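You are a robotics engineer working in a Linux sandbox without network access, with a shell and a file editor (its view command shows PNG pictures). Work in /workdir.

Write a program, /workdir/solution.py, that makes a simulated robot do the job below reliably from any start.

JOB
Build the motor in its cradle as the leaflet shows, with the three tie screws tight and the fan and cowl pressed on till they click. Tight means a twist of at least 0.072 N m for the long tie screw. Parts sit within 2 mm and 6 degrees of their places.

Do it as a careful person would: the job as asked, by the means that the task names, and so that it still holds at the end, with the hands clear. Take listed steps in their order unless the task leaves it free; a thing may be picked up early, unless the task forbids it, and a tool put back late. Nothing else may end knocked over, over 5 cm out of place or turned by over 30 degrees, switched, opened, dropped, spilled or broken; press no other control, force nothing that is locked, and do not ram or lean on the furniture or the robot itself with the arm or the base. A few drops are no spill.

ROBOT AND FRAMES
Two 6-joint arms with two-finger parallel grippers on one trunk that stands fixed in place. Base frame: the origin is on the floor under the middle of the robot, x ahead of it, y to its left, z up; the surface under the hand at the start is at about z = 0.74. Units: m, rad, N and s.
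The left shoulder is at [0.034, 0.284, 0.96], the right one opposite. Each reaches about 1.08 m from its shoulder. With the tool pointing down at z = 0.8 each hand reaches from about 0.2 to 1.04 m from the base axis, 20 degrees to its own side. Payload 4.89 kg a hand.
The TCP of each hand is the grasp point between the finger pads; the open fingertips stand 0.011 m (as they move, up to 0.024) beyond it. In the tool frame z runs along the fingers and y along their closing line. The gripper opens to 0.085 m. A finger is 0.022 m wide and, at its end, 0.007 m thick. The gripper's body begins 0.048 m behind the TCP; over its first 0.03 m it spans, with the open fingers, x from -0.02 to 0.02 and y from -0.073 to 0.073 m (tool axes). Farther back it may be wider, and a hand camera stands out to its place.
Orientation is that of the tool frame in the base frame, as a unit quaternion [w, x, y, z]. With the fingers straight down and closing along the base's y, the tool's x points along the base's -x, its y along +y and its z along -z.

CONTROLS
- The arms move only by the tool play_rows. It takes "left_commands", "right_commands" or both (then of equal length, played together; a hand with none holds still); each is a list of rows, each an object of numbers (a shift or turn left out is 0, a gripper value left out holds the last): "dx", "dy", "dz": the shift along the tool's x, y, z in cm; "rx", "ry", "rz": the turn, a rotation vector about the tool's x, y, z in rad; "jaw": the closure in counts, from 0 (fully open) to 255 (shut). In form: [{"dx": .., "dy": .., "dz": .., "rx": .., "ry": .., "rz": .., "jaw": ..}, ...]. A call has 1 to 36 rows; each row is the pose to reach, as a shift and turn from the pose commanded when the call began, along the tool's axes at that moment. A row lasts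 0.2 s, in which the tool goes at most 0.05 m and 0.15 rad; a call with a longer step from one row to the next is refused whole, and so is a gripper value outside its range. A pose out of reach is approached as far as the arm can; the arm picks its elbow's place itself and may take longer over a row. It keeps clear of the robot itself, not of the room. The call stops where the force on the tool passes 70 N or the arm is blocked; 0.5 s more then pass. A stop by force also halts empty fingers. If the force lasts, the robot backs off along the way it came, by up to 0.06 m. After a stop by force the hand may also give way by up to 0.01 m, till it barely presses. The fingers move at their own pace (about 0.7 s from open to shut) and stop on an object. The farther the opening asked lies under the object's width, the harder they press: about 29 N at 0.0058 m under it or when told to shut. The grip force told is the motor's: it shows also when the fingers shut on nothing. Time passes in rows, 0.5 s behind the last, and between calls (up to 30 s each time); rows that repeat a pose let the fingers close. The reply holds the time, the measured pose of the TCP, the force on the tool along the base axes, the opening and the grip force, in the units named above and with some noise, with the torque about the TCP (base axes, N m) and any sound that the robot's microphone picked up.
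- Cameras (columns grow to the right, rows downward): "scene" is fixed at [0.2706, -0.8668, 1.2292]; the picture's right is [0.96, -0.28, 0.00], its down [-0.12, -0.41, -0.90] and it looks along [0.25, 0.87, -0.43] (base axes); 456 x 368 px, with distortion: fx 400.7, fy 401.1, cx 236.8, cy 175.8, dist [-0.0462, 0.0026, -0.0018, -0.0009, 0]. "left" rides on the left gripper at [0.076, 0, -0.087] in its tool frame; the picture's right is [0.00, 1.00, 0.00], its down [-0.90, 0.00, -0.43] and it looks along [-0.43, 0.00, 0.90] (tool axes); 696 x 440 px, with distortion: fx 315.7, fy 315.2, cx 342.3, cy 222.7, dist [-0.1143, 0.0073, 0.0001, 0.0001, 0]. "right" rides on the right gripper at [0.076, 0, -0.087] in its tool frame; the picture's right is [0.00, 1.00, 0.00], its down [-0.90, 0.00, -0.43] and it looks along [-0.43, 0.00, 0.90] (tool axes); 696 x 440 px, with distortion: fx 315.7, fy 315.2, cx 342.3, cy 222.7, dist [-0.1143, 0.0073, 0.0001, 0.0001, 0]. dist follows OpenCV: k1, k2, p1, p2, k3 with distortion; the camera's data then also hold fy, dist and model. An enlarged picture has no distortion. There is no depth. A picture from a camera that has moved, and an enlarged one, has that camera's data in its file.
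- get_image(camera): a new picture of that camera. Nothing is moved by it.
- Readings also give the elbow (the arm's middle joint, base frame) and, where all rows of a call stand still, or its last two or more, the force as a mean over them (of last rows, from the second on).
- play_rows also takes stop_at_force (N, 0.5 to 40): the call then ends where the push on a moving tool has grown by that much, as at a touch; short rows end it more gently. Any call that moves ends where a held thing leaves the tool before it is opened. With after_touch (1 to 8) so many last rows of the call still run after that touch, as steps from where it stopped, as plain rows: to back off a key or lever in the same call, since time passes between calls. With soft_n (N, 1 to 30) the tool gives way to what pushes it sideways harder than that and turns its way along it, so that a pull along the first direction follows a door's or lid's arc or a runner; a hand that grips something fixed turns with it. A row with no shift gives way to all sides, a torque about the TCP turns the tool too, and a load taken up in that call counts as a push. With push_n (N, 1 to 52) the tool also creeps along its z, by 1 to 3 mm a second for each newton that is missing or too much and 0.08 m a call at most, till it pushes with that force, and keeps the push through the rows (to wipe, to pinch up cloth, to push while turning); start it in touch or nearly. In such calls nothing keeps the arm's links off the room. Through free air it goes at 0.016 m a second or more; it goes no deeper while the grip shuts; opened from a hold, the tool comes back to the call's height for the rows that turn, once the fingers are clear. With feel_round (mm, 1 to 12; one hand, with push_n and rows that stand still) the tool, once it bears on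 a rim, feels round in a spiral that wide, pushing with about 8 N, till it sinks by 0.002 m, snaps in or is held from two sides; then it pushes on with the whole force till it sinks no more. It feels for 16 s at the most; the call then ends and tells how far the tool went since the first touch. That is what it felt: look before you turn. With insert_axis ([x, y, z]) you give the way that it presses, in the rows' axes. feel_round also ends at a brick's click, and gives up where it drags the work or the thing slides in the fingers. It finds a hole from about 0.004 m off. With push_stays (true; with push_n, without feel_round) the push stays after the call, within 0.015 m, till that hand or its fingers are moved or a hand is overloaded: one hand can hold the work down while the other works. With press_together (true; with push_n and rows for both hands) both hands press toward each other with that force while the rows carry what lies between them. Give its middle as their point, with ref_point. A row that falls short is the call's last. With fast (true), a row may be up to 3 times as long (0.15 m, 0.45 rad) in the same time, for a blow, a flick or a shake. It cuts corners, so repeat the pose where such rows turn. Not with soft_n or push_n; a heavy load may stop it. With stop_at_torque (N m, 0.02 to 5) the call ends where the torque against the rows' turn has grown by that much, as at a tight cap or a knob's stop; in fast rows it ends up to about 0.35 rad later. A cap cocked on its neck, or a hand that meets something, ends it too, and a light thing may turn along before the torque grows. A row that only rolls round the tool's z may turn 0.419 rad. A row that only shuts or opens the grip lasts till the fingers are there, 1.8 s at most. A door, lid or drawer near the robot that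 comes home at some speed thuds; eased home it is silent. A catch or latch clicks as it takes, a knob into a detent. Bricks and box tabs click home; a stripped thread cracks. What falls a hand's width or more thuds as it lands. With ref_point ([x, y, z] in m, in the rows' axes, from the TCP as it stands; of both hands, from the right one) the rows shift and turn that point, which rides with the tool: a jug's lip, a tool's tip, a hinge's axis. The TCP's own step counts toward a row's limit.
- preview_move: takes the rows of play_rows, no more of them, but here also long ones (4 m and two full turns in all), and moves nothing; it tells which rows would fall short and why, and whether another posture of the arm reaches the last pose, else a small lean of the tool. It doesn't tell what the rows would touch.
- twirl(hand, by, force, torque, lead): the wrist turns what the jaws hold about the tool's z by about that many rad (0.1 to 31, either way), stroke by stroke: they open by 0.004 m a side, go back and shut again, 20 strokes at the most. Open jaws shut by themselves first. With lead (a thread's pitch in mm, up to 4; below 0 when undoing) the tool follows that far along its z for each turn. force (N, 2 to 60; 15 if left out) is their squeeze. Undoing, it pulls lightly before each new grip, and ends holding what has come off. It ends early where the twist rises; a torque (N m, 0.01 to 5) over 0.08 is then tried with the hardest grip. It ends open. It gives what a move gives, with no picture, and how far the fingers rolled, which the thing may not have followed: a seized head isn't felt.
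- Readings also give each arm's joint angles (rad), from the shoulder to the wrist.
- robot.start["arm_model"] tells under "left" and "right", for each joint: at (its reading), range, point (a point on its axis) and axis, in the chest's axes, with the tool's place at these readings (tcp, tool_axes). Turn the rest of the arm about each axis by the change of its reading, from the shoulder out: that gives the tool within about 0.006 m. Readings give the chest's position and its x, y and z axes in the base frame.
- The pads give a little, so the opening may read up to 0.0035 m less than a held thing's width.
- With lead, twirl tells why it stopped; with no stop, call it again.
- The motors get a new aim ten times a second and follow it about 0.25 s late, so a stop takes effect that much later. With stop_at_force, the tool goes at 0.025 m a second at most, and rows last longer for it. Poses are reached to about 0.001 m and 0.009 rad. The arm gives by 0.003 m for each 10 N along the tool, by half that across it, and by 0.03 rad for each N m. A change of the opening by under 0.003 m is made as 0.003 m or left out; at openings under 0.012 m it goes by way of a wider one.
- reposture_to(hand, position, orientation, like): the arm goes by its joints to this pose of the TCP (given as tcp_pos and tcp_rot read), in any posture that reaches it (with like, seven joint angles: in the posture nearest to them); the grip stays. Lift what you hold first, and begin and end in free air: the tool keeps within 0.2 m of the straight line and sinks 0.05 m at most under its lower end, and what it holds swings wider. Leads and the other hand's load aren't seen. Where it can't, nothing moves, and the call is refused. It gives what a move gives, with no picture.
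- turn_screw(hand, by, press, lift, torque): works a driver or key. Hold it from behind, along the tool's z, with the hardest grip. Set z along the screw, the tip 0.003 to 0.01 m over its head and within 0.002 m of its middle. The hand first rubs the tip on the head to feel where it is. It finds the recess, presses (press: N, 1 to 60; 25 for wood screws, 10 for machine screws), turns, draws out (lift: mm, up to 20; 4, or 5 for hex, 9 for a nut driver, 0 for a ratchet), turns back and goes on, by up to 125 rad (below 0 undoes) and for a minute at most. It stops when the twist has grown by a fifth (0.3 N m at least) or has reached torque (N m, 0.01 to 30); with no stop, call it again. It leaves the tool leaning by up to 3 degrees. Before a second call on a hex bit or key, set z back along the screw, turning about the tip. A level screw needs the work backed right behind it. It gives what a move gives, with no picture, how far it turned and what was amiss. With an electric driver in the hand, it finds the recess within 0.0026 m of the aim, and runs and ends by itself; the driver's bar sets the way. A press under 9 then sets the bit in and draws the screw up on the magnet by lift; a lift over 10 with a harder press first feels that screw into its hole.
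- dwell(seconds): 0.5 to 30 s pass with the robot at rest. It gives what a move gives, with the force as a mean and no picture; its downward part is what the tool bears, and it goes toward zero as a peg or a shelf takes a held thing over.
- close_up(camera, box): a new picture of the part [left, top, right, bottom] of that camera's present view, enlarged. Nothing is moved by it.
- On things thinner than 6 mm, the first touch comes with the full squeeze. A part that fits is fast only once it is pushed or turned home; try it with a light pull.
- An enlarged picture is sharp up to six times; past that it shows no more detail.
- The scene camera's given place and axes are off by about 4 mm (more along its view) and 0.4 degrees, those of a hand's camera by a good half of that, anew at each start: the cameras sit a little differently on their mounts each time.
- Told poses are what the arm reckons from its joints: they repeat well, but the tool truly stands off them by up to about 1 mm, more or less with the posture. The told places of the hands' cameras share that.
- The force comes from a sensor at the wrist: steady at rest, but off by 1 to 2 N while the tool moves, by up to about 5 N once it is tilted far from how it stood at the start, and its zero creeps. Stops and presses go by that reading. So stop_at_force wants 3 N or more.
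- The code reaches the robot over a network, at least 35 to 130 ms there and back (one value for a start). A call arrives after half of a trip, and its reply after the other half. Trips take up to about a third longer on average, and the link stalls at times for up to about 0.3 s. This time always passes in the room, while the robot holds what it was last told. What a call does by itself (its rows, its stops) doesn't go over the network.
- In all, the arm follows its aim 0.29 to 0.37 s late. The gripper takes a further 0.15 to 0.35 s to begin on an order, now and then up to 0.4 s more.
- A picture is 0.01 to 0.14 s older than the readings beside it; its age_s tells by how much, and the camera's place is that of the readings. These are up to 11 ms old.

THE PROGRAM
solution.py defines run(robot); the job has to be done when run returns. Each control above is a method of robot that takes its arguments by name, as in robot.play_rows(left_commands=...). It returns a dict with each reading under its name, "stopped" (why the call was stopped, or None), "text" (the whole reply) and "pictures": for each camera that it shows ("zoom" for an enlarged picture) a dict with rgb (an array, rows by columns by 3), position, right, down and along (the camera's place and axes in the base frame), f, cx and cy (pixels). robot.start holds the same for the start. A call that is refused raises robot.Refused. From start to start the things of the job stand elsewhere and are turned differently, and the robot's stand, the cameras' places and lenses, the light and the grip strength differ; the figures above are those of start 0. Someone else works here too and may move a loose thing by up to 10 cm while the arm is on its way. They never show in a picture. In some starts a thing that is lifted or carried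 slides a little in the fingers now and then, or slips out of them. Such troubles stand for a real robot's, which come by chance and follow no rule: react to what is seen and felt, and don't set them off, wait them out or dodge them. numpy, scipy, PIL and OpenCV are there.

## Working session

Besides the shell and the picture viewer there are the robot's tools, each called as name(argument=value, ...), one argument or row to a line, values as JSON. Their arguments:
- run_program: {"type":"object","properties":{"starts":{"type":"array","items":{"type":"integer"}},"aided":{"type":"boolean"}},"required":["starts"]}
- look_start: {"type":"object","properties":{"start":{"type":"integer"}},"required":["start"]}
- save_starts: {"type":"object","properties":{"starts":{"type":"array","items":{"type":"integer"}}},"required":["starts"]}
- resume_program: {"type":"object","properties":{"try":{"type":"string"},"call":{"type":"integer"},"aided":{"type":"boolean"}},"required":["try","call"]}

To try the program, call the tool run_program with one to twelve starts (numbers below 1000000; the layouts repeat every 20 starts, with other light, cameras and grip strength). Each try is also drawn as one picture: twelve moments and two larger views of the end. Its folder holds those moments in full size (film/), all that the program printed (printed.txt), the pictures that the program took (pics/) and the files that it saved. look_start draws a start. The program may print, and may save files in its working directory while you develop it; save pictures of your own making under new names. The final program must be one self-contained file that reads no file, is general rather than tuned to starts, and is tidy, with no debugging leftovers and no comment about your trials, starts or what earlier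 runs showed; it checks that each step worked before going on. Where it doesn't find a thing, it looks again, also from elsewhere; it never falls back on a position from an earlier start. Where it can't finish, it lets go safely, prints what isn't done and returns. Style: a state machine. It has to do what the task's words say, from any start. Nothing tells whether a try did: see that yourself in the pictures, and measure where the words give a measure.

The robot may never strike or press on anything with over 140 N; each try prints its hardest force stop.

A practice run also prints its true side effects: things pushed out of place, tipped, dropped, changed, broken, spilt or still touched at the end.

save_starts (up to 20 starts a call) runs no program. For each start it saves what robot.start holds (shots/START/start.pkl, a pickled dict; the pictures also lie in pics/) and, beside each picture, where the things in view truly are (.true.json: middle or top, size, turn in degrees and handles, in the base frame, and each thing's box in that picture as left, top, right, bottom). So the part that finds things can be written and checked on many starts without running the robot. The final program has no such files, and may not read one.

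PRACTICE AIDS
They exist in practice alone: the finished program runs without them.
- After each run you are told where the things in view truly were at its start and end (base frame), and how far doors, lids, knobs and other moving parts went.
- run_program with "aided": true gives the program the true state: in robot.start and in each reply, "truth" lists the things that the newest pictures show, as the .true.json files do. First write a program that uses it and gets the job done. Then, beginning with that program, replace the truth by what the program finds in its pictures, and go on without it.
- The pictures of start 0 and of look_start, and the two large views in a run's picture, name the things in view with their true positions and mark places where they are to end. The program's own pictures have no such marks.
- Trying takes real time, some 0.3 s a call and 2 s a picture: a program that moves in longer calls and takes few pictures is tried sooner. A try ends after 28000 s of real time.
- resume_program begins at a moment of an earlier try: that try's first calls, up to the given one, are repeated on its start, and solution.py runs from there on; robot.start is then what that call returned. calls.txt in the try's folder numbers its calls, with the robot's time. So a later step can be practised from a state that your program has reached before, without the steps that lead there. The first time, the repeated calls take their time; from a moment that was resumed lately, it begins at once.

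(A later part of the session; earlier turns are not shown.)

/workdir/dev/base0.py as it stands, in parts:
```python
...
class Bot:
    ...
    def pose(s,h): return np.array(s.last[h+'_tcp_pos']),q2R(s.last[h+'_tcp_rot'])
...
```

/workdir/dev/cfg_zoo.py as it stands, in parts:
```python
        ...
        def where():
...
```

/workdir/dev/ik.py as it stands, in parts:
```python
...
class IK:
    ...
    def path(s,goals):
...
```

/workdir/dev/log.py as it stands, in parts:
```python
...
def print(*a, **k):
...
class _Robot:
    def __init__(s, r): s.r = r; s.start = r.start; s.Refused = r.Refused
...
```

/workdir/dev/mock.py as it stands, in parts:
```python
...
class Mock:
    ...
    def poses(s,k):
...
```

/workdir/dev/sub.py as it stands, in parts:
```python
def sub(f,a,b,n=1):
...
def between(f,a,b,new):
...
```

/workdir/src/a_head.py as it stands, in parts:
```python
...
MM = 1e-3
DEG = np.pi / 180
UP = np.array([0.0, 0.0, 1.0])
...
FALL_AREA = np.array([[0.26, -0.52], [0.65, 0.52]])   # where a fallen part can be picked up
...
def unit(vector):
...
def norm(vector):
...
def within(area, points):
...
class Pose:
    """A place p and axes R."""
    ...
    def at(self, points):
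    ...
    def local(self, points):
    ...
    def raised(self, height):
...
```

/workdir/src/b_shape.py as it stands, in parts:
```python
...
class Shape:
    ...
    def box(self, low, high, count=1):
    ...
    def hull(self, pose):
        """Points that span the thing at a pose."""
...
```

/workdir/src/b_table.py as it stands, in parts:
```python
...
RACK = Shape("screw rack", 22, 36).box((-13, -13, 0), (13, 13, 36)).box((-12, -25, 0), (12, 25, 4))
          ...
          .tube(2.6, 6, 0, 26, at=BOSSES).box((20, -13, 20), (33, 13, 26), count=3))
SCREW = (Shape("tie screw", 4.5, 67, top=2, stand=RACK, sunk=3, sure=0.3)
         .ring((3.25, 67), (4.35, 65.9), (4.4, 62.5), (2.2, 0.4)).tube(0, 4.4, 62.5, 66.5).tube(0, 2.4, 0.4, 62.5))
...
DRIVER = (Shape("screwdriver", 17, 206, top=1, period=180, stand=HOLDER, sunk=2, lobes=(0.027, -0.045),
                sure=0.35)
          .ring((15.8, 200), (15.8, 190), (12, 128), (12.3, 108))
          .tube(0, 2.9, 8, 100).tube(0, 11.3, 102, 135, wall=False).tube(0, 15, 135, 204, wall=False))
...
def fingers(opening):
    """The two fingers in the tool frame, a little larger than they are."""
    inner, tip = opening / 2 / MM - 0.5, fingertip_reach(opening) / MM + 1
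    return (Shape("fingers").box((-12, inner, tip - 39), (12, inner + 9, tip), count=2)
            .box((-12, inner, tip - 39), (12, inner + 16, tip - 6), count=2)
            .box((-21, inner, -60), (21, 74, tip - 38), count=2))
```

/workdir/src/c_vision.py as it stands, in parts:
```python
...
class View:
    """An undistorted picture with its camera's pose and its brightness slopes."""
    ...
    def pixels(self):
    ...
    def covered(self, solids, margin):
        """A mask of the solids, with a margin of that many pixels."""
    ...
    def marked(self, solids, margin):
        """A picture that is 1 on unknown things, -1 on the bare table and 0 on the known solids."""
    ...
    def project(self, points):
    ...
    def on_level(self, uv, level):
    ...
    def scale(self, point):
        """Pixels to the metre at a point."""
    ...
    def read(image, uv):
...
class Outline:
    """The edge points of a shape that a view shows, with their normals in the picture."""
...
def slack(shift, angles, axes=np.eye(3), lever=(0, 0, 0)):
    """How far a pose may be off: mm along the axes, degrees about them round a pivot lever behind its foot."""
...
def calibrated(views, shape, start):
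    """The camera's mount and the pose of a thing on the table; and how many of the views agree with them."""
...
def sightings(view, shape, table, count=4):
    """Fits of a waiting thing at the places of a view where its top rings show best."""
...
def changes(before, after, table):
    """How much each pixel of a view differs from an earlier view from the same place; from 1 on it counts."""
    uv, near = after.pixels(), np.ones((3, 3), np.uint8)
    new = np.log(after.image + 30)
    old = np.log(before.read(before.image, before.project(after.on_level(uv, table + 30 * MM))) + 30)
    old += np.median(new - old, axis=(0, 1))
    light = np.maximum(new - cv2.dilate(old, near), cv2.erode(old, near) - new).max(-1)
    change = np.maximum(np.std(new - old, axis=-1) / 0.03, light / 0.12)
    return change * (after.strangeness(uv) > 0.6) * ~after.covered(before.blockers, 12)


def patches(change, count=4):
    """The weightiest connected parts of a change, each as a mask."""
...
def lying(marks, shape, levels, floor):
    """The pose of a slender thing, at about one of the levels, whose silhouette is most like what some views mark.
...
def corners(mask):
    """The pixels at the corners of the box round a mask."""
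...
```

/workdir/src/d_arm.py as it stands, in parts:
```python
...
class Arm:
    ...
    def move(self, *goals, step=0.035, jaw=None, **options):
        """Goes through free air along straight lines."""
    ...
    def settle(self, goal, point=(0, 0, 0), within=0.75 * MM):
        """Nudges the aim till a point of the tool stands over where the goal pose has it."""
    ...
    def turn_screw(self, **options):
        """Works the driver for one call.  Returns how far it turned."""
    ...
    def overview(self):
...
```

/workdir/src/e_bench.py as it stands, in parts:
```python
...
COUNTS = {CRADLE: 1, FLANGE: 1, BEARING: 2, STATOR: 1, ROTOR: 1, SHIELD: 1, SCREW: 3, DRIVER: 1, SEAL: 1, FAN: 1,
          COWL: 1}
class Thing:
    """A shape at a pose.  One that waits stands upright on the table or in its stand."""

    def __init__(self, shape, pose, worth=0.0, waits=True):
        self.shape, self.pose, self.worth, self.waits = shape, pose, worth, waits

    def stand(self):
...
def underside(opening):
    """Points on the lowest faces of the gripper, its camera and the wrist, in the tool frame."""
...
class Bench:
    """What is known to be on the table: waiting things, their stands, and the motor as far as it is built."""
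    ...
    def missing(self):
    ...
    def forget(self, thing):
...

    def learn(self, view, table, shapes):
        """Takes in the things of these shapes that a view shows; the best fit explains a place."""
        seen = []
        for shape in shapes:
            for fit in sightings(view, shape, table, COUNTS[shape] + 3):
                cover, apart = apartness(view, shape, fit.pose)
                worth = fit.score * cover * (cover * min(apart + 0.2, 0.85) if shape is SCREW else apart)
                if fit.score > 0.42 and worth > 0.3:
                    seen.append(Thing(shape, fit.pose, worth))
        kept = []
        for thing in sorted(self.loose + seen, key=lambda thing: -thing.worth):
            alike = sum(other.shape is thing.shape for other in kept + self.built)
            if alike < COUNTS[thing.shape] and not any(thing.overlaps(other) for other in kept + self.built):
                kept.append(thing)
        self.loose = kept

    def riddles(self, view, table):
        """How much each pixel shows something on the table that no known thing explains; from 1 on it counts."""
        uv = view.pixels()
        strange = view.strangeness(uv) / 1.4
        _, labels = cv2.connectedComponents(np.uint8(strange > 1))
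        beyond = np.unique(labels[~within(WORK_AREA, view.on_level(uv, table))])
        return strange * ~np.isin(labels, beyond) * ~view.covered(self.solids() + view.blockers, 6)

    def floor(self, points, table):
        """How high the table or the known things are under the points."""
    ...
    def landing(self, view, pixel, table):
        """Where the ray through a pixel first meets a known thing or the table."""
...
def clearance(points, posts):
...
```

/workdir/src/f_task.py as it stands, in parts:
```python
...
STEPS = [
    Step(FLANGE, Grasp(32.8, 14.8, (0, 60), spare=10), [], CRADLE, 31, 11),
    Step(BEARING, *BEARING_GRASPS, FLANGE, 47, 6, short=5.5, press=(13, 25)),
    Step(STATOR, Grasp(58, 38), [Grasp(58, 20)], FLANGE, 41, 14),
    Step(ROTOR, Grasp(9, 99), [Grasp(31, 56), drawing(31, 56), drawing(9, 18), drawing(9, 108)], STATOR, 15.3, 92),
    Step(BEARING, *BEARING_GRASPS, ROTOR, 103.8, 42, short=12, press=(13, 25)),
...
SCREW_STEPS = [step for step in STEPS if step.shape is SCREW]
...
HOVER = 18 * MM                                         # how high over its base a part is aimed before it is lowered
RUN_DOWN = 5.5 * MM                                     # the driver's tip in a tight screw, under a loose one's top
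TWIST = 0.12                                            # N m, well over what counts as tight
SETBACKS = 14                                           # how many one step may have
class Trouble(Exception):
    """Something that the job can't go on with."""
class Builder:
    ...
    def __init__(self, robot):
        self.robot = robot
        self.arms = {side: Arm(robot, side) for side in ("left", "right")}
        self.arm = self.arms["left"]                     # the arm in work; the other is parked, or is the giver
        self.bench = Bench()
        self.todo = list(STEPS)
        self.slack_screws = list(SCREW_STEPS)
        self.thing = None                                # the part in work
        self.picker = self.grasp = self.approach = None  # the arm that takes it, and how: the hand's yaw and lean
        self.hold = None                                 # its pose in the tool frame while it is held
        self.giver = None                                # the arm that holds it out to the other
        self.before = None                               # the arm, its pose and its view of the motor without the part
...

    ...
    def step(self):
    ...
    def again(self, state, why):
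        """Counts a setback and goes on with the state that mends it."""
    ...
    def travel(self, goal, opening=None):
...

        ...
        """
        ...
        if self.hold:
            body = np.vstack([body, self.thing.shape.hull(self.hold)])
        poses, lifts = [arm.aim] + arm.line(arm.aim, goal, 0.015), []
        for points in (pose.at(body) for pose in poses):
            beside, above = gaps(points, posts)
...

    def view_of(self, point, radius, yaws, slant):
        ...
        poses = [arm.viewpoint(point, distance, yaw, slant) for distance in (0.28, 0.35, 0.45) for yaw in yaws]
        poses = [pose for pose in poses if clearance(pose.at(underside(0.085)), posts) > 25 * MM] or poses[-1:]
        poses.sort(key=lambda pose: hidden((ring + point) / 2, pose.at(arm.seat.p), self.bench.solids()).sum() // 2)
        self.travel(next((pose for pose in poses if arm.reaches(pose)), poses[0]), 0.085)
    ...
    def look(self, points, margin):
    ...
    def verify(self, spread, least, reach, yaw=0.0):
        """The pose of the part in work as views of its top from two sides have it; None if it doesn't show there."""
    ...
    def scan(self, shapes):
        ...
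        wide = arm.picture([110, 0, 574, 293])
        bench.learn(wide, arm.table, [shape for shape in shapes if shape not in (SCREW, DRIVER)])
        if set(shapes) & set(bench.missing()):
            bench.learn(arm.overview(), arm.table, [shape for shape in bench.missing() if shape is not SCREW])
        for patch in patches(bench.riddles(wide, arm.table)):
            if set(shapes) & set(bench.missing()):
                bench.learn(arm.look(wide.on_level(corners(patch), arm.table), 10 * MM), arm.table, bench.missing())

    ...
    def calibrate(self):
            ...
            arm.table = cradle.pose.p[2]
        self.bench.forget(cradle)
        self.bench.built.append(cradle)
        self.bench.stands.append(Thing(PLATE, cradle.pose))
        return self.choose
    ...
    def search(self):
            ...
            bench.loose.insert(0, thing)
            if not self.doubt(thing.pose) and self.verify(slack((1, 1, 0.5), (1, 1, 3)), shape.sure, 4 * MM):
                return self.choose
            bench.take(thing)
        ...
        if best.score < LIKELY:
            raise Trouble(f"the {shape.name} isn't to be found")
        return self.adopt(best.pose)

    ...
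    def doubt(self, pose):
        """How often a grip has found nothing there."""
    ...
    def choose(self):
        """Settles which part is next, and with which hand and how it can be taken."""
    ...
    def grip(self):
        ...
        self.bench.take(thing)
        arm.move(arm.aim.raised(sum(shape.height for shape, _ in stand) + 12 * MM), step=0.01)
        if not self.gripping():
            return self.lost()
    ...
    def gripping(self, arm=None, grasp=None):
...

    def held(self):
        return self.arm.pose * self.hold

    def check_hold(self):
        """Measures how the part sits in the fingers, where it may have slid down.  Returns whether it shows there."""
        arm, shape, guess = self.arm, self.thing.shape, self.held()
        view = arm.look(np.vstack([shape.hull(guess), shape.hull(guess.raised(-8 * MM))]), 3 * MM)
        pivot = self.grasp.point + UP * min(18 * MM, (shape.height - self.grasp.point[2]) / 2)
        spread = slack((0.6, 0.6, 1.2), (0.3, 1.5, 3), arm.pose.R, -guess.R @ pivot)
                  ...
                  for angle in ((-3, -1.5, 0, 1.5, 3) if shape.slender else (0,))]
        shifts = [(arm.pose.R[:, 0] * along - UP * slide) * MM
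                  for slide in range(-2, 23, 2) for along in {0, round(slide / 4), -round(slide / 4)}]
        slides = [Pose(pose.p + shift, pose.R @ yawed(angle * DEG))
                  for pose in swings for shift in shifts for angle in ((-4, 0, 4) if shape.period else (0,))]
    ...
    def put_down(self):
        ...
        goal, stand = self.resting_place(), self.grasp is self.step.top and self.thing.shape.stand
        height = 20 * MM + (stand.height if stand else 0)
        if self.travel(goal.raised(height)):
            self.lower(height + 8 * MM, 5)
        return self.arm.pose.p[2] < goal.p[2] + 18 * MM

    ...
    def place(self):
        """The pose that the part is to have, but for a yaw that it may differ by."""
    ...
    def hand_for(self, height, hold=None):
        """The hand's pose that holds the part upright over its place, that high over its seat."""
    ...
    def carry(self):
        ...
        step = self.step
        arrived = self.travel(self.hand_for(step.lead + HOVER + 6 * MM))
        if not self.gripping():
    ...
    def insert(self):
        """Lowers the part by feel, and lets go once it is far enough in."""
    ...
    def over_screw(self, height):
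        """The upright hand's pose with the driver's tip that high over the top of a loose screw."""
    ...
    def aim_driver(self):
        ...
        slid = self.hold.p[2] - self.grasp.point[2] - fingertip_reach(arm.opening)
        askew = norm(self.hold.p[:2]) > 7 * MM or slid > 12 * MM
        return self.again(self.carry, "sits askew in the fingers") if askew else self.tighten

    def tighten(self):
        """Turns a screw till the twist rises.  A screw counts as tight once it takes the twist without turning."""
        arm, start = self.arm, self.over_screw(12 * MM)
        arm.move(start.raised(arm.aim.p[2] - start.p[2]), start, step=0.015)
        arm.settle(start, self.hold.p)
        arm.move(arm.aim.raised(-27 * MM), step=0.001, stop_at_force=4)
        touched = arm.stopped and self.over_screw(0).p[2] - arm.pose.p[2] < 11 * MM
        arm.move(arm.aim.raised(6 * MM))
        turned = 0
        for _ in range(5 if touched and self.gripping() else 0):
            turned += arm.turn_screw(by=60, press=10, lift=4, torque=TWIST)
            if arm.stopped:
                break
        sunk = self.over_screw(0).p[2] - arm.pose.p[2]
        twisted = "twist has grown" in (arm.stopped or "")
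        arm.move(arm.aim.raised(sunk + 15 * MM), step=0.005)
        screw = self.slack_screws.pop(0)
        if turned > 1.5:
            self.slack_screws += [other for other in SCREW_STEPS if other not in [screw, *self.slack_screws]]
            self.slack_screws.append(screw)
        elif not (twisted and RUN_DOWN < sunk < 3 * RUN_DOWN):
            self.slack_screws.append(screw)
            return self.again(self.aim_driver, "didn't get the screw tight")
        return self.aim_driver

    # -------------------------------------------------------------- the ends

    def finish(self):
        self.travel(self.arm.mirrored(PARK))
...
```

```bash
cd /workdir; cp -r src dev/src_037; R=runs/037_start34; python3 dev/mont.py v/a.jpg 2 0.8 $R/m029_change.jpg $R/m031_change.jpg $R/m034_change.jpg $R/m036_change.jpg; python3 dev/mont.py v/b.jpg 1 0.8 $R/m032_examine_rotor.jpg $R/m033_examine_rotor.jpg $R/m035_examine_rotor.jpg; cat dev/zoo.py
```

```text
import sys; sys.path.insert(0,'/workdir/dev')
from geo import *
for _f in ['/workdir/src/d_arm.py','/workdir/src/e_bench.py']: exec(compile(open(_f).read(),_f,'exec'))
SH={s.name:s for s in list(globals().values()) if isinstance(s,Shape)}
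def mk(d):
    pic=dict(d['pic']); pic['rgb']=cv2.imdecode(pic['rgb'],1)
    v=View(pic,None,d['tint']); v.camera=Pose(*d['camera']); v.tool=Pose(*d['tool']); v.blockers=[(fingers(d['opening']),v.tool)]; v.rgb=pic['rgb']
    return v
def zoo(f):
    r=pickle.load(open(f,'rb')); r['shape']=SH[r['shape']]; r['f']=f; r['id']=f.split('_start')[1].replace('/zoo','-')[:-4]
    for k in ('before','after','lookout'):
        if k in r: r[k]=mk(r[k])
    r['views']=[mk(v) for v in r['views']]; r['solids']=[(SH[n],Pose(p,R)) for n,p,R in r['solids']]
    return r
FILES=sorted(glob.glob('/workdir/runs/035_*/zoo*.pkl'))
def bgr(v): return v.rgb[:,:,::-1].copy()
```

View /workdir/v/a.jpg

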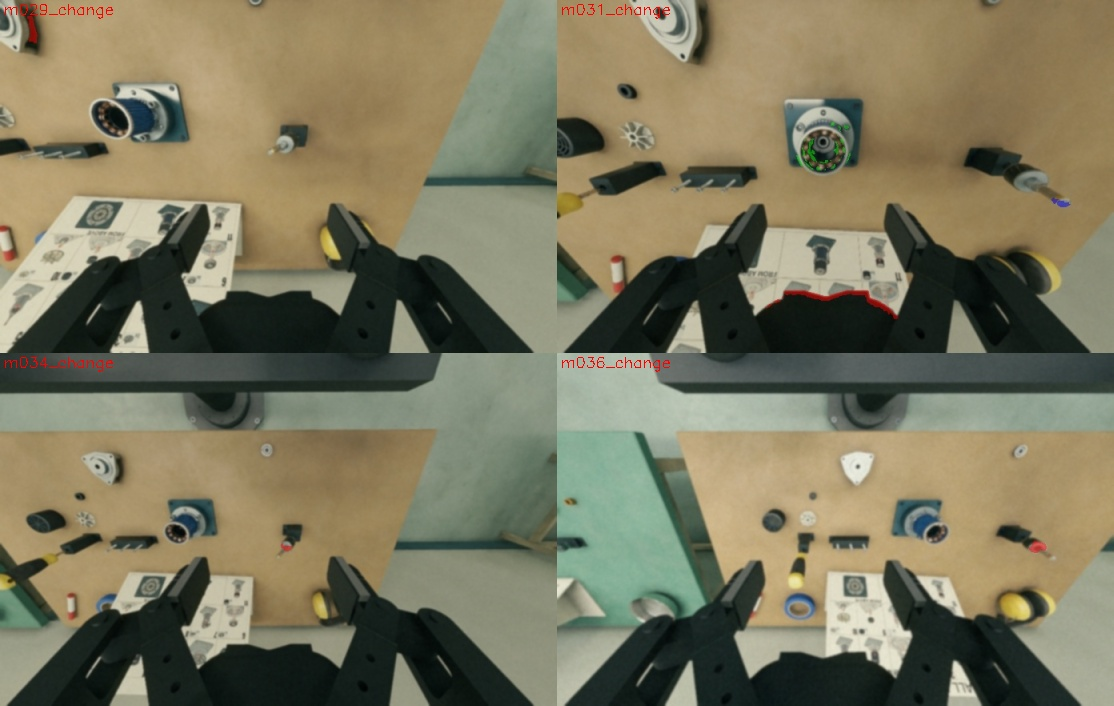

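View /workdir/v/b.jpg

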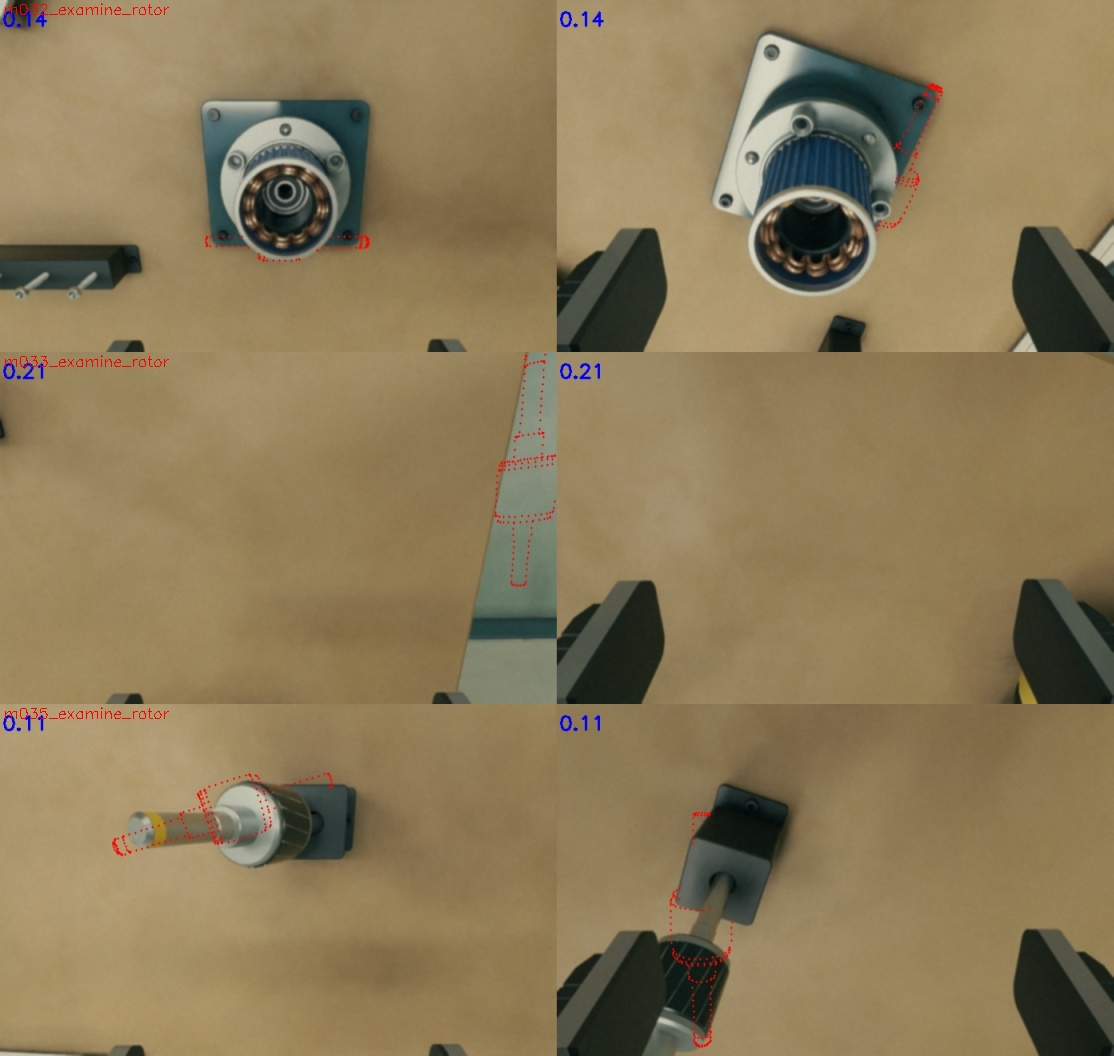

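```bash
cd /workdir; cat dev/geo.py | head -40; ls dev; cat > dev/ex.py <<'EOF'
"""loads the pickles that log.py saves for examine"""
import sys, pickle as _pk, glob
sys.path.insert(0, '/workdir/dev')
for _f in sorted(glob.glob('/workdir/src/[a-z]_*.py')): exec(compile(open(_f).read(), _f, 'exec'))
def _vset(s, d):
    pic = dict(d['pic']); pic['rgb'] = cv2.imdecode(pic['rgb'], 1); s.__init__(pic, None, d['tint']); s.rgb = pic['rgb']; s.camera = d['camera']; s.opening = d['opening']; s.tool = d['tool']; s.blockers = [(fingers(s.opening), Pose(*s.tool))]
View.__setstate__ = _vset
class _U(_pk.Unpickler):
    def persistent_load(s, i): return {'shape': globals().get, 'class': globals().get, 'step': STEPS.__getitem__, 'grasp': [g for s in STEPS for g in (s.top, *s.sides)].__getitem__, 'robot': lambda _: None}[i[0]](i[1])
def load(f): return _U(open(f, 'rb')).load()
def overlay(v, shape, pose, blockers=()):
    im = v.rgb[:, :, ::-1].copy()
    for u, w in Outline(v, shape, pose, blockers, spacing=6).uv: cv2.circle(im, (int(round(u)), int(round(w))), 1, (0, 0, 255), -1)
    return cv2.resize(im, (696, 440))
def truth_of(r):
    th = r['truth']; th = th['things'] if isinstance(th, dict) else th
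    return [t for t in th if t['name'].split()[-1] == r['shape'].name.split()[-1]]
np.set_printoptions(precision=3, suppress=True, linewidth=200)
EOF
ls runs/037_start34/*examine.pkl
```

```text
import sys,pickle,json,glob,os
sys.path.insert(0,'/workdir/dev')
from mont import mont
for _f in sorted(glob.glob('/workdir/src/[a-c]*.py')): exec(compile(open(_f).read(),_f,'exec'))
np.set_printoptions(precision=2,suppress=True,linewidth=200)
def load(f):
    if f.endswith('.pkl'): return pickle.load(open(f,'rb'))
    d=json.load(open(f[:-4]+'.json')); d['rgb']=cv2.imread(f)[:,:,::-1]; return d
def draw(view,items,blockers=(),crop=False,s=1):
    im=np.clip(view.image,0,255).astype(np.uint8)[:,:,::-1].copy()
    if s!=1: im=cv2.resize(im,None,fx=s,fy=s,interpolation=cv2.INTER_CUBIC)
    allp=[]
    for sh,po in items:
        o=Outline(view,sh,po,[b for b in list(items)+list(blockers) if b[1] is not po],spacing=7)
        for u,v in o.uv: cv2.circle(im,(int(round((u+.5)*s-.5)),int(round((v+.5)*s-.5))),1 if s>1 else 0,(0,0,255),-1)
        allp.append(o.uv)
    if crop:
        a=np.vstack(allp)*s; lo=np.maximum(a.min(0)-15,0).astype(int); hi=(a.max(0)+15).astype(int); im=im[lo[1]:hi[1],lo[0]:hi[0]].copy()
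    return im
def heat(views,poses,shape,rr,zz,at=None,step=0.1):
    """mean edge strength of the ring (r,z), per view"""
    rs=np.arange(*rr,step); zs=np.arange(*zz,step); ang=np.linspace(0,2*np.pi,72,endpoint=False); out=[]
    for v,po in zip(views,poses):
        H=np.zeros((len(zs),len(rs)))
        for i,z in enumerate(zs):
          for x,y in Shape.spots(at):
            P=np.stack([x+rs[:,None]*np.cos(ang),y+rs[:,None]*np.sin(ang),np.full((len(rs),72),z)],-1)*MM
            T=np.stack([-np.sin(ang),np.cos(ang),0*ang],-1)*1e-4
            uv=v.project(po.at(P)); al=unit(v.project(po.at(P+T))-uv); n=np.stack([-al[...,1],al[...,0]],-1)
            a,b=v.slopes(uv,n); H[i]+=(np.log1p(np.linalg.norm(a,axis=-1))*edge_worth(a,b)).mean(1)
        out.append(H)
    return rs,zs,out
def bundle(views,shape,pose,mount=None,free_mount=False,free_rings=False,reaches=(20,12,8,5,3,3,2,2),fixz=True,perview=0.0,blockers=(),verbose=True):
    """development only: thing pose, optional mount, per-view camera shifts and ring sizes"""
    mount=mount or Pose(); shifts=np.zeros((len(views),6)); r0=[tuple(r) for r in shape.rings]
    groups={}
    for i,r in enumerate(shape.rings): groups.setdefault((round(np.hypot(r[0],r[1])/MM,1),r[2],r[3]),[]).append(i)
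    G=list(groups.values()); gi={i:k for k,g in enumerate(G) for i in g}; dG=np.zeros((len(G),3))
    n0=12+6*len(views); N=n0+3*len(G)
    for it,reach in enumerate(reaches):
MR.pkl
base0.py
build.sh
cfg.py
cfg_036.py
cfg_driver.py
cfg_side.py
cfg_zoo.py
f_task_old.py
geo.py
h1.py
h2.py
h3.py
h4.py
h5.py
ik.py
inject.py
key_table.py
keys.py
lg.sh
log.py
mock.py
mont.py
rect.py
sl.py
src_032
src_035
src_036
src_036pre
src_037
sub.py
surv.py
t1.py
t10.py
t11.py
t12.py
t13.py
t14.py
t15.py
t2.py
t3.py
t4.py
t5.py
t6.py
t7.py
t8.py
t9.py
x1.py
x2.py
x3.py
x4.py
x5.py
zoo.py
runs/037_start34/m030_examine.pkl
runs/037_start34/m032_examine.pkl
runs/037_start34/m033_examine.pkl
runs/037_start34/m035_examine.pkl
runs/037_start34/m037_examine.pkl
runs/037_start34/m039_examine.pkl
runs/037_start34/m042_examine.pkl
runs/037_start34/m045_examine.pkl
```

```bash
cd /workdir; export OMP_NUM_THREADS=1; (cd dev; time python3 h5.py > /tmp/h5_before.txt 2>&1); cat /tmp/h5_before.txt | cut -c1-120
```

```text
1001-09  driver t173 y-120 2704* 465 254 203 t 2 *79/3/t84/y60  62/3/t84/y60
1002-09  driver t101 y 158 1416* 231 174 100 t 2 *60/3/t86/y-19  56/3/t86/y-19
1003-09  driver t 84 y -57 3453* 402 188 26  t 2 *40/46/t87/y-158  34/112/t89/y-110
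1004-09  driver t  0 y -86 1069* 214 145 56  t 2 *75/1/t87/y93  64/2/t87/y93
1005-09  driver t  0 y -94 5073* 170 91 71   t 2 *76/3/t84/y86  41/131/t85/y94
1006-09  driver t101 y-142 2269* 212 103 90  t 2 *81/3/t84/y40  63/4/t84/y41
1001-03  rotor  t 90 y 151 3024* 628 144 74  t 2 *84/1/t90/y-118  69/1/t90/y-118
1002-03  rotor  t 90 y  89 3022* 2265 677 27 t 2 *82/1/t90/y179  65/1/t90/y179
1003-03  rotor  t 90 y-158 1740* 659 79      t 2 *81/2/t88/y-67  64/2/t88/y-67
1001-06  screw  t 88 y-159 401* 127 243 122  t 2 *65/1/t87/y102  54/0/t88/y102
1001-07  screw  t 47 y-108 221* 208 119      t 2 *52/50/t88/y102  53/48/t89/y102
1001-08  screw  t 88 y  23 379* 83           t 2 *66/1/t88/y110  55/1/t87/y110
1002-06  screw  t 88 y  11 323* 79           t 2 *73/1/t87/y101  58/1/t88/y100
1002-07  screw  t 95 y  50 648* 134 58 57    t 2 *58/2/t93/y153  45/2/t94/y153
1002-08  screw  t 80 y-138 408* 116 23 69    t 2 *50/0/t82/y132  29/38/t88/y-1
1003-06  screw  t 96 y -64 273* 101 74       t 2 *61/1/t94/y22  49/1/t95/y22
1003-07  screw  t 16 y -54 152 101 103 90*   t 2 23/101/t90/y-72  25/100/t92/y-71
1003-08  screw  t 86 y-144 282* 121 75 95    t 2 *35/20/t88/y0  30/20/t88/y0
1004-06  screw  t 88 y 171 308* 122          t 2 *59/1/t88/y72  50/1/t88/y72
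1004-07  screw  t  0 y -90 477 284 159 124   t 2 18/152/t93/y-50  16/482/t88/y93
1004-08  screw  t 88 y  42 511* 128 83 56    t 2 *34/49/t87/y-19  34/49/t87/y-19
1005-06  screw  t 88 y  21 327* 83 105       t 2 *64/1/t88/y112  51/1/t88/y113
1005-07  screw  t 93 y  96 427* 129 96 129   t 2 *69/0/t90/y6  55/0/t91/y6
1005-08  screw  t 90 y-116 525* 132 79       t 2 *27/2/t88/y150  08/202/t88/y93
1006-06  screw  t 96 y-152 137 118* 39       t 2 38/0/t94/y-52  *48/0/t93/y-53
1006-07  screw  t 99 y-124 308* 125          t 2 *45/1/t88/y141  30/1/t96/y-37
1006-08  screw  t 88 y-137 520 313* 96 92    t 2 50/1/t88/y130  *62/2/t89/y129
real	1m39.232s
user	3m2.295s
sys	0m8.095s
```

```bash
cd /workdir; export OMP_NUM_THREADS=1; cat dev/sub.py; python3 - <<'EOF'
import sys; sys.path.insert(0,'dev')
from sub import *
f='src/c_vision.py'
between(f,"    chance, count = np.random.default_rng(0), 6000\n","    for spread in np.geomspace(0.1, 0.003, 24):",
'''    chance, count = np.random.default_rng(0), 8000
    axes = unit(chance.normal(size=(count, 3)) * [1, 1, 0.2])
    axes[::4] = unit(axes[::4] * chance.random((count // 4, 1)) + UP)
    shifts = axes * chance.uniform(-0.4, 0.4, (count, 1)) * shape.height
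    rises = chance.choice(levels, (count, 1)) + chance.uniform(0, 1.3 * shape.radius, (count, 1))
    rises += np.maximum(np.abs(axes[:, 2:]) - 0.3, 0) * 0.7 * shape.height + shifts[:, 2:]
    spots = [view.on_level(chance.choice(np.argwhere(mark >= mark.max()), count)[:, ::-1], rises)
             for view, mark in marks]
    middles = np.choose(chance.integers(len(marks), size=(count, 1)), spots) - shifts
''')
EOF
grep -n "count = np.random" -A 16 src/c_vision.py
cat > dev/t20.py <<'EOF'
from ex import *
ims=[]
for f in sys.argv[1:]:
    r=load(f); sh=r['shape']; solids=r['solids']; view=r['view']; views=r['views'][-2:]
    b=Bench(); b.built=[Thing(*s) for s in solids]
    t=truth_of(r)[0]; P=patches(np.float32(r['change'])*within(FALL_AREA, view.on_level(view.pixels(), .74)),3)
    c=view.project(np.array(t['centre'])); p=min(P,key=lambda p:np.linalg.norm(np.argwhere(p)[:,::-1]-c,axis=1).min())
    spot=b.landing(view,np.argwhere(p).mean(0)[::-1],.74)
    marks=[(view,np.float32(np.where(p,1,np.minimum(view.marked(solids,2),0))))]+[(v,v.marked(solids,int(1.5*MM*v.scale(spot)))) for v in views]
    fit=lying(marks,sh,[.74,.782],lambda pts:b.floor(pts,.74))
    print(f[-16:],spot,'%.2f'%fit.score,(fit.pose.at(sh.middle)-t['centre'])/MM,fit.pose.tilt/DEG,t['tilt'])
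    ims.append(np.hstack([overlay(v,sh,fit.pose) for v in views]))
cv2.imwrite('/workdir/v/a.jpg',cv2.resize(np.vstack(ims),None,fx=.7,fy=.7))
EOF
cd dev; python3 t20.py ../runs/037_start34/m0{35,37,39}_examine.pkl
```

```text
def sub(f,a,b,n=1):
    f='/workdir/src/'+f if '/' not in f else f
    s=open(f).read(); assert s.count(a)==n,(f,a,s.count(a)); open(f,'w').write(s.replace(a,b))
def between(f,a,b,new):
    f='/workdir/src/'+f if '/' not in f else f
    s=open(f).read(); i=s.index(a); j=s.index(b,i); open(f,'w').write(s[:i]+new+s[j:])
394:    chance, count = np.random.default_rng(0), 8000
395-    axes = unit(chance.normal(size=(count, 3)) * [1, 1, 0.2])
396-    axes[::4] = unit(axes[::4] * chance.random((count // 4, 1)) + UP)
397-    shifts = axes * chance.uniform(-0.4, 0.4, (count, 1)) * shape.height
398-    rises = chance.choice(levels, (count, 1)) + chance.uniform(0, 1.3 * shape.radius, (count, 1))
399-    rises += np.maximum(np.abs(axes[:, 2:]) - 0.3, 0) * 0.7 * shape.height + shifts[:, 2:]
400-    spots = [view.on_level(chance.choice(np.argwhere(mark >= mark.max()), count)[:, ::-1], rises)
401-             for view, mark in marks]
402-    middles = np.choose(chance.integers(len(marks), size=(count, 1)), spots) - shifts
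403-    for spread in np.geomspace(0.1, 0.003, 24):
404-        best = np.tile(np.argsort((middles + axes * balance)[:, 2] / 0.4 - worth(middles, axes))[:40], 25)
405-        steps = chance.normal(size=(3, len(best), 3)) * spread * (np.arange(len(best)) >= 40)[:, None]
406-        middles = middles[best] + (steps[0] * 0.3 + axes[best] * steps[1, :, :1]) * shape.height
407-        axes = unit(axes[best] + steps[2]) * np.where(np.arange(len(best)) < 850, 1, -1)[:, None]
408-    pose = Pose(middles[0], yawed(np.arctan2(axes[0, 1], axes[0, 0])) @ turn([0, np.arccos(axes[0, 2]), 0]))
409-    return Fit(pose * Pose(-shape.middle), worth(middles[:1], axes[:1])[0])
410-
m035_examine.pkl [0.556 0.298 0.74 ] 0.11 [ -3.679 -23.51  -78.823] 78.27616580697755 25
m037_examine.pkl [0.55  0.436 0.74 ] 0.11 [106.532 353.148 -81.239] 87.19917190386849 25
m039_examine.pkl [0.524 0.421 0.74 ] 0.11 [ 14.183  -2.652 -81.601] 100.431557175046 25
```

View /workdir/v/a.jpg

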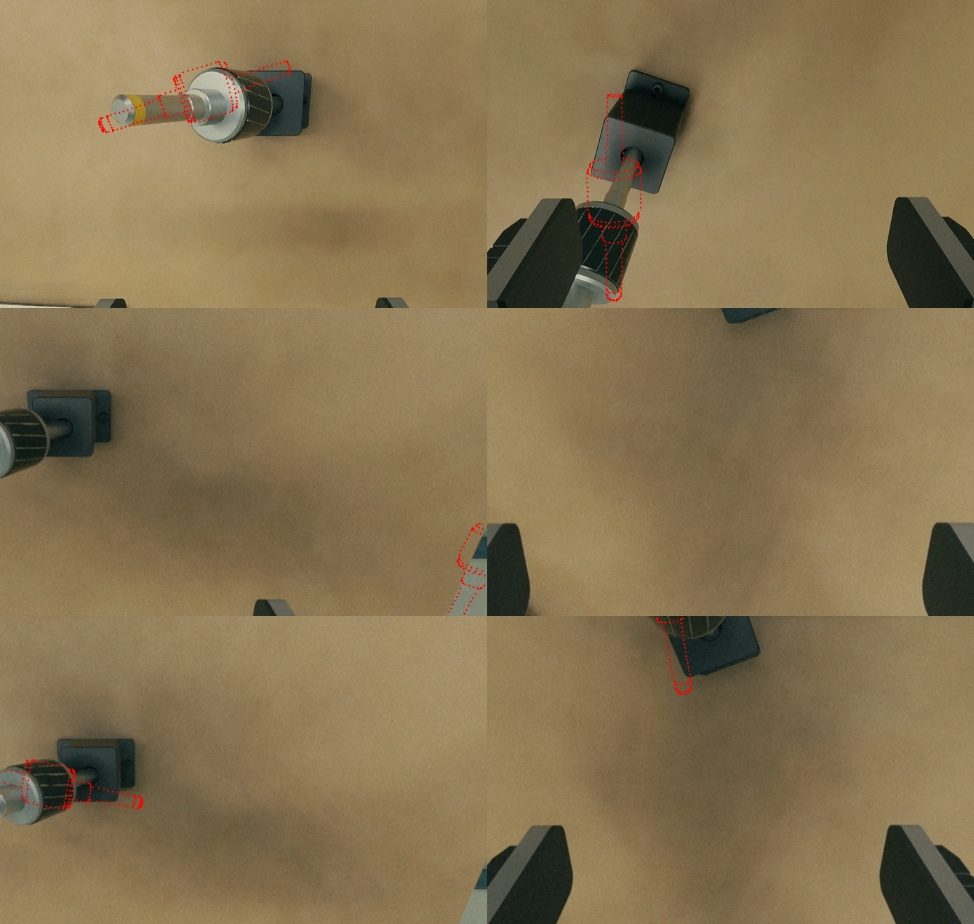

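```bash
cd /workdir; export OMP_NUM_THREADS=1; cp dev/src_037/c_vision.py src/c_vision.py; python3 - <<'EOF'
import sys; sys.path.insert(0,'dev')
from sub import *
# 1: screw threshold, second round of the search
sub('b_table.py','stand=RACK, sunk=3, sure=0.3)','stand=RACK, sunk=3, sure=0.24)')
sub('f_task.py','''            if not self.doubt(thing.pose) and self.verify(slack((1, 1, 0.5), (1, 1, 3)), shape.sure, 4 * MM):
''','''            least = shape.sure * 0.97 ** self.setbacks
            if self.doubt(thing.pose) < 2 and self.verify(slack((1, 1, 0.5), (1, 1, 3)), least, 4 * MM):
''')
sub('f_task.py','''            raise Trouble(f"the {shape.name} isn't to be found")
''','''            self.setbacks += SETBACKS // 3
            return self.again(self.search, "isn't to be found")
''')
# 2: room for a part that slides down
sub('f_task.py','''            body = np.vstack([body, self.thing.shape.hull(self.hold)])
''','''            hull = self.thing.shape.hull(self.hold)
            body = np.vstack([body, hull, hull + UP * (self.play() - HOVER)])
''')
sub('f_task.py','''    def held(self):
        return self.arm.pose * self.hold
''','''    def held(self):
        return self.arm.pose * self.hold

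    def play(self):
        """The room that is kept under the held part, which may slide down in the fingers."""
        above = self.thing.shape.height - self.grasp.point[2]
        return float(np.clip(above * (self.grasp is self.step.top), HOVER, 32 * MM))
''')
sub('f_task.py','''        arm.move(arm.aim.raised(sum(shape.height for shape, _ in stand) + 12 * MM), step=0.01)
''','''        arm.move(arm.aim.raised(self.play() + thing.shape.stand.height + 2 * MM if stand else 12 * MM), step=0.01)
''')
sub('f_task.py','self.hand_for(step.lead + HOVER + 6 * MM)','self.hand_for(step.lead + self.play() + 6 * MM)')
sub('f_task.py','''        view = arm.look(np.vstack([shape.hull(guess), shape.hull(guess.raised(-8 * MM))]), 3 * MM)
''','''        view = arm.look(np.vstack([shape.hull(guess), shape.hull(guess.raised(10 * MM - self.play()))]), 3 * MM)
''')
sub('f_task.py','''        shifts = [(arm.pose.R[:, 0] * along - UP * slide) * MM
                  for slide in range(-2, 23, 2) for along in {0, round(slide / 4), -round(slide / 4)}]
''','''        depths = range(-10 if shape is DRIVER else -2, round(self.play() / MM) + 1, 2)
        shifts = [(arm.pose.R[:, 0] * along - UP * depth) * MM
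                  for depth in depths for along in {0, round(depth / 4), -round(depth / 4)}]
''')
sub('f_task.py','''        poses = [pose for pose in poses if clearance(pose.at(underside(0.085)), posts) > 25 * MM] or poses[-1:]
''','''        poses = [pose for pose in poses if pose.p[2] > arm.table + self.thing.shape.height + 60 * MM
                 and clearance(pose.at(underside(0.085)), posts) > 25 * MM] or poses[-1:]
''')
sub('f_task.py','''        height = 20 * MM + (stand.height if stand else 0)
''','''        height = self.play() + 2 * MM + (stand.height if stand else 0)
''')
EOF
grep -n "def play" src/*.py
```

```text
src/d_arm.py:65:    def play(self, poses, jaw=None, **options):
src/f_task.py:499:    def play(self):
```

```bash
cd /workdir; export OMP_NUM_THREADS=1; sed -i 's/self\.play()/self.leeway()/g; s/    def play(self):/    def leeway(self):/' src/f_task.py; python3 - <<'EOF'
import sys; sys.path.insert(0,'dev')
from sub import *
sub('f_task.py','return self.arm.pose.p[2] < goal.p[2] + 18 * MM','return self.arm.pose.p[2] < goal.p[2] + self.leeway()')
# 4: driver
sub('f_task.py','askew = norm(self.hold.p[:2]) > 7 * MM or slid > 12 * MM','askew = norm(self.hold.p[:2]) > 7 * MM or abs(slid) > 10 * MM')
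sub('f_task.py','''        self.slack_screws = list(SCREW_STEPS)
''','''        self.slack_screws = SCREW_STEPS * 2              # all are run down before one is drawn tight
''')
sub('f_task.py','''TWIST = 0.12 ''','''FREE_RUN = 30                                           # rad that a screw turns with its head still off the shield
TWIST = 0.12 ''')
between('f_task.py','    def tighten(self):','    # -------------------------------------------------------------- the ends','''    def tighten(self):
        """Runs a screw down, or turns it till the twist rises.  It is tight once it takes the twist without turning."""
        arm, start = self.arm, self.over_screw(14 * MM)
        arm.move(start.raised(arm.aim.p[2] - start.p[2]), start, step=0.015)
        arm.settle(start, self.hold.p)
        arm.move(arm.aim.raised(-30 * MM), step=0.001, stop_at_force=4)
        touched = arm.stopped and self.over_screw(0).p[2] - arm.pose.p[2] < 12 * MM
        arm.move(arm.aim.raised(6 * MM))
        running_down = len(self.slack_screws) > len(SCREW_STEPS)
        turned, wanted = 0, FREE_RUN if running_down else 2 * FREE_RUN
        for _ in range(5 if touched and self.gripping() else 0):
            turned += arm.turn_screw(by=wanted - turned, press=10, lift=4, torque=TWIST)
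            if arm.stopped or wanted - turned < 5:
                break
        sunk = self.over_screw(0).p[2] - arm.pose.p[2]
        twisted = "twist has grown" in (arm.stopped or "")
        arm.move(arm.aim.raised(sunk + 18 * MM), step=0.005)
        screw = self.slack_screws.pop(0)
        tight = twisted and RUN_DOWN < sunk < 3 * RUN_DOWN
        if running_down:
            return self.aim_driver
        if turned > 1.5:                                 # that may have slackened the others
            self.slack_screws += [other for other in SCREW_STEPS if other not in [screw, *self.slack_screws]]
        if turned > 1.5 or not tight:
            self.slack_screws.append(screw)
        return self.aim_driver if tight else self.again(self.aim_driver, "didn't get the screw tight")

''')
# 3: things seen before the calibration
sub('e_bench.py','''    def __init__(self, shape, pose, worth=0.0, waits=True):
        self.shape, self.pose, self.worth, self.waits = shape, pose, worth, waits
''','''    def __init__(self, shape, pose, waits=True, worth=0.0, seen=None):
        self.shape, self.pose, self.waits = shape, pose, waits
        self.worth, self.seen = worth, seen           # how well it showed; to which arm, at which camera pose
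''')
sub('e_bench.py','''    def learn(self, view, table, shapes):
        """Takes in the things of these shapes that a view shows; the best fit explains a place."""''','''    def learn(self, arm, view, shapes):
        """Takes in the things of these shapes that an arm's view shows; the best fit explains a place."""''')
sub('e_bench.py','sightings(view, shape, table, COUNTS','sightings(view, shape, arm.table, COUNTS')
sub('e_bench.py','seen.append(Thing(shape, fit.pose, worth))','seen.append(Thing(shape, fit.pose, worth=worth, seen=(arm, view.told)))')
sub('e_bench.py','''        self.loose = kept
''','''        self.loose = kept

    def correct(self):
        """Moves the waiting things to where the cameras would have seen them, had they been calibrated."""
        for thing in self.loose:
            (arm, told), top = thing.seen, UP * thing.shape.height
            camera = told * arm.mount
            ray = camera.R @ told.local(thing.pose.at(top))
            thing.pose.p = camera.p + ray * (arm.table + thing.shape.sunk + top[2] - camera.p[2]) / ray[2] - top
''')
sub('f_task.py','bench.learn(wide, arm.table, ','bench.learn(arm, wide, ')
sub('f_task.py','bench.learn(arm.overview(), arm.table, ','bench.learn(arm, arm.overview(), ')
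sub('f_task.py','bench.learn(arm.look(wide.on_level(corners(patch), arm.table), 10 * MM), arm.table, bench.missing())','bench.learn(arm, arm.look(wide.on_level(corners(patch), arm.table), 10 * MM), bench.missing())')
sub('f_task.py','''        self.bench.forget(cradle)
''','''        self.bench.forget(cradle)
        self.bench.correct()
''')
# changes: a pixel's tolerance for the colours too; the palm
sub('c_vision.py','''    change = np.maximum(np.std(new - old, axis=-1) / 0.03, light / 0.12)
''','''    colour = np.min([np.std(new - np.roll(old, shift, (0, 1)), axis=-1) for shift in product((-1, 0, 1), repeat=2)], 0)
    change = np.maximum(colour / 0.03, light / 0.12)
''')
sub('b_table.py','''    """The two fingers in the tool frame, a little larger than they are."""''','''    """The two fingers and the palm in the tool frame, a little larger than they are."""''')
sub('b_table.py','''            .box((-21, inner, -60), (21, 74, tip - 38), count=2))''','''            .box((-21, inner, -60), (21, 74, tip - 38), count=2).box((-21, -45, -90), (21, 45, -47)))''')
EOF
grep -n "Thing(" src/*.py dev/mock.py dev/inject.py | cut -c1-170; grep -n "learn(" dev/*.py | cut -c1-150
cat > dev/t21.py <<'EOF'
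from ex import *
r=load('../runs/037_start34/m032_examine.pkl'); v=r['view']; b=r['before']
im=v.rgb[:,:,::-1].copy(); m=v.covered(v.blockers,0); im[m]=im[m]*0.6+np.array([0,0,100])
c=changes(b,v,.74); im2=v.rgb[:,:,::-1].copy(); P=patches(c,4); print([p.sum() for p in P])
for p in P: im2[p]=(0,0,255)
cv2.imwrite('/workdir/v/a.jpg',np.hstack([im,im2]))
EOF
cd dev; python3 t21.py
```

```text
src/e_bench.py:59:        for stand in (Thing(*solid) for solid in thing.stand()):
src/e_bench.py:71:                    seen.append(Thing(shape, fit.pose, worth=worth, seen=(arm, view.told)))
src/f_task.py:256:        self.bench.stands.append(Thing(PLATE, cradle.pose))
src/f_task.py:360:        self.bench.loose.insert(0, Thing(shape, Pose(pose.p, yawed(pose.yaw)) if waits else pose, waits=waits))
dev/mock.py:68:        if sh: b.bench.loose.append(Thing(sh,Pose([*(x['handles'][0] if sh is DRIVER else x['centre'])[:2],.74+sh.sunk],yawed(wrap((x['yaw']+90)*DEG,sh.per
dev/mock.py:70:    cr=Thing(CRADLE,Pose([.455,.025,.74])); b.bench.built.append(cr); b.bench.stands.append(Thing(PLATE,cr.pose))
dev/f_task_old.py:114:                self.bench.learn(wide, arm.table, [shape for shape in COUNTS if shape not in (SCREW, DRIVER)])
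dev/f_task_old.py:117:                    self.bench.learn(whole, arm.table, [shape for shape in self.bench.missing() if shape is not SCREW])
dev/f_task_old.py:120:                            self.bench.learn(arm.look(corners, 10 * MM), arm.table, self.bench.missing())
[np.int64(1571), np.int64(264), np.int64(68), np.int64(31)]
```

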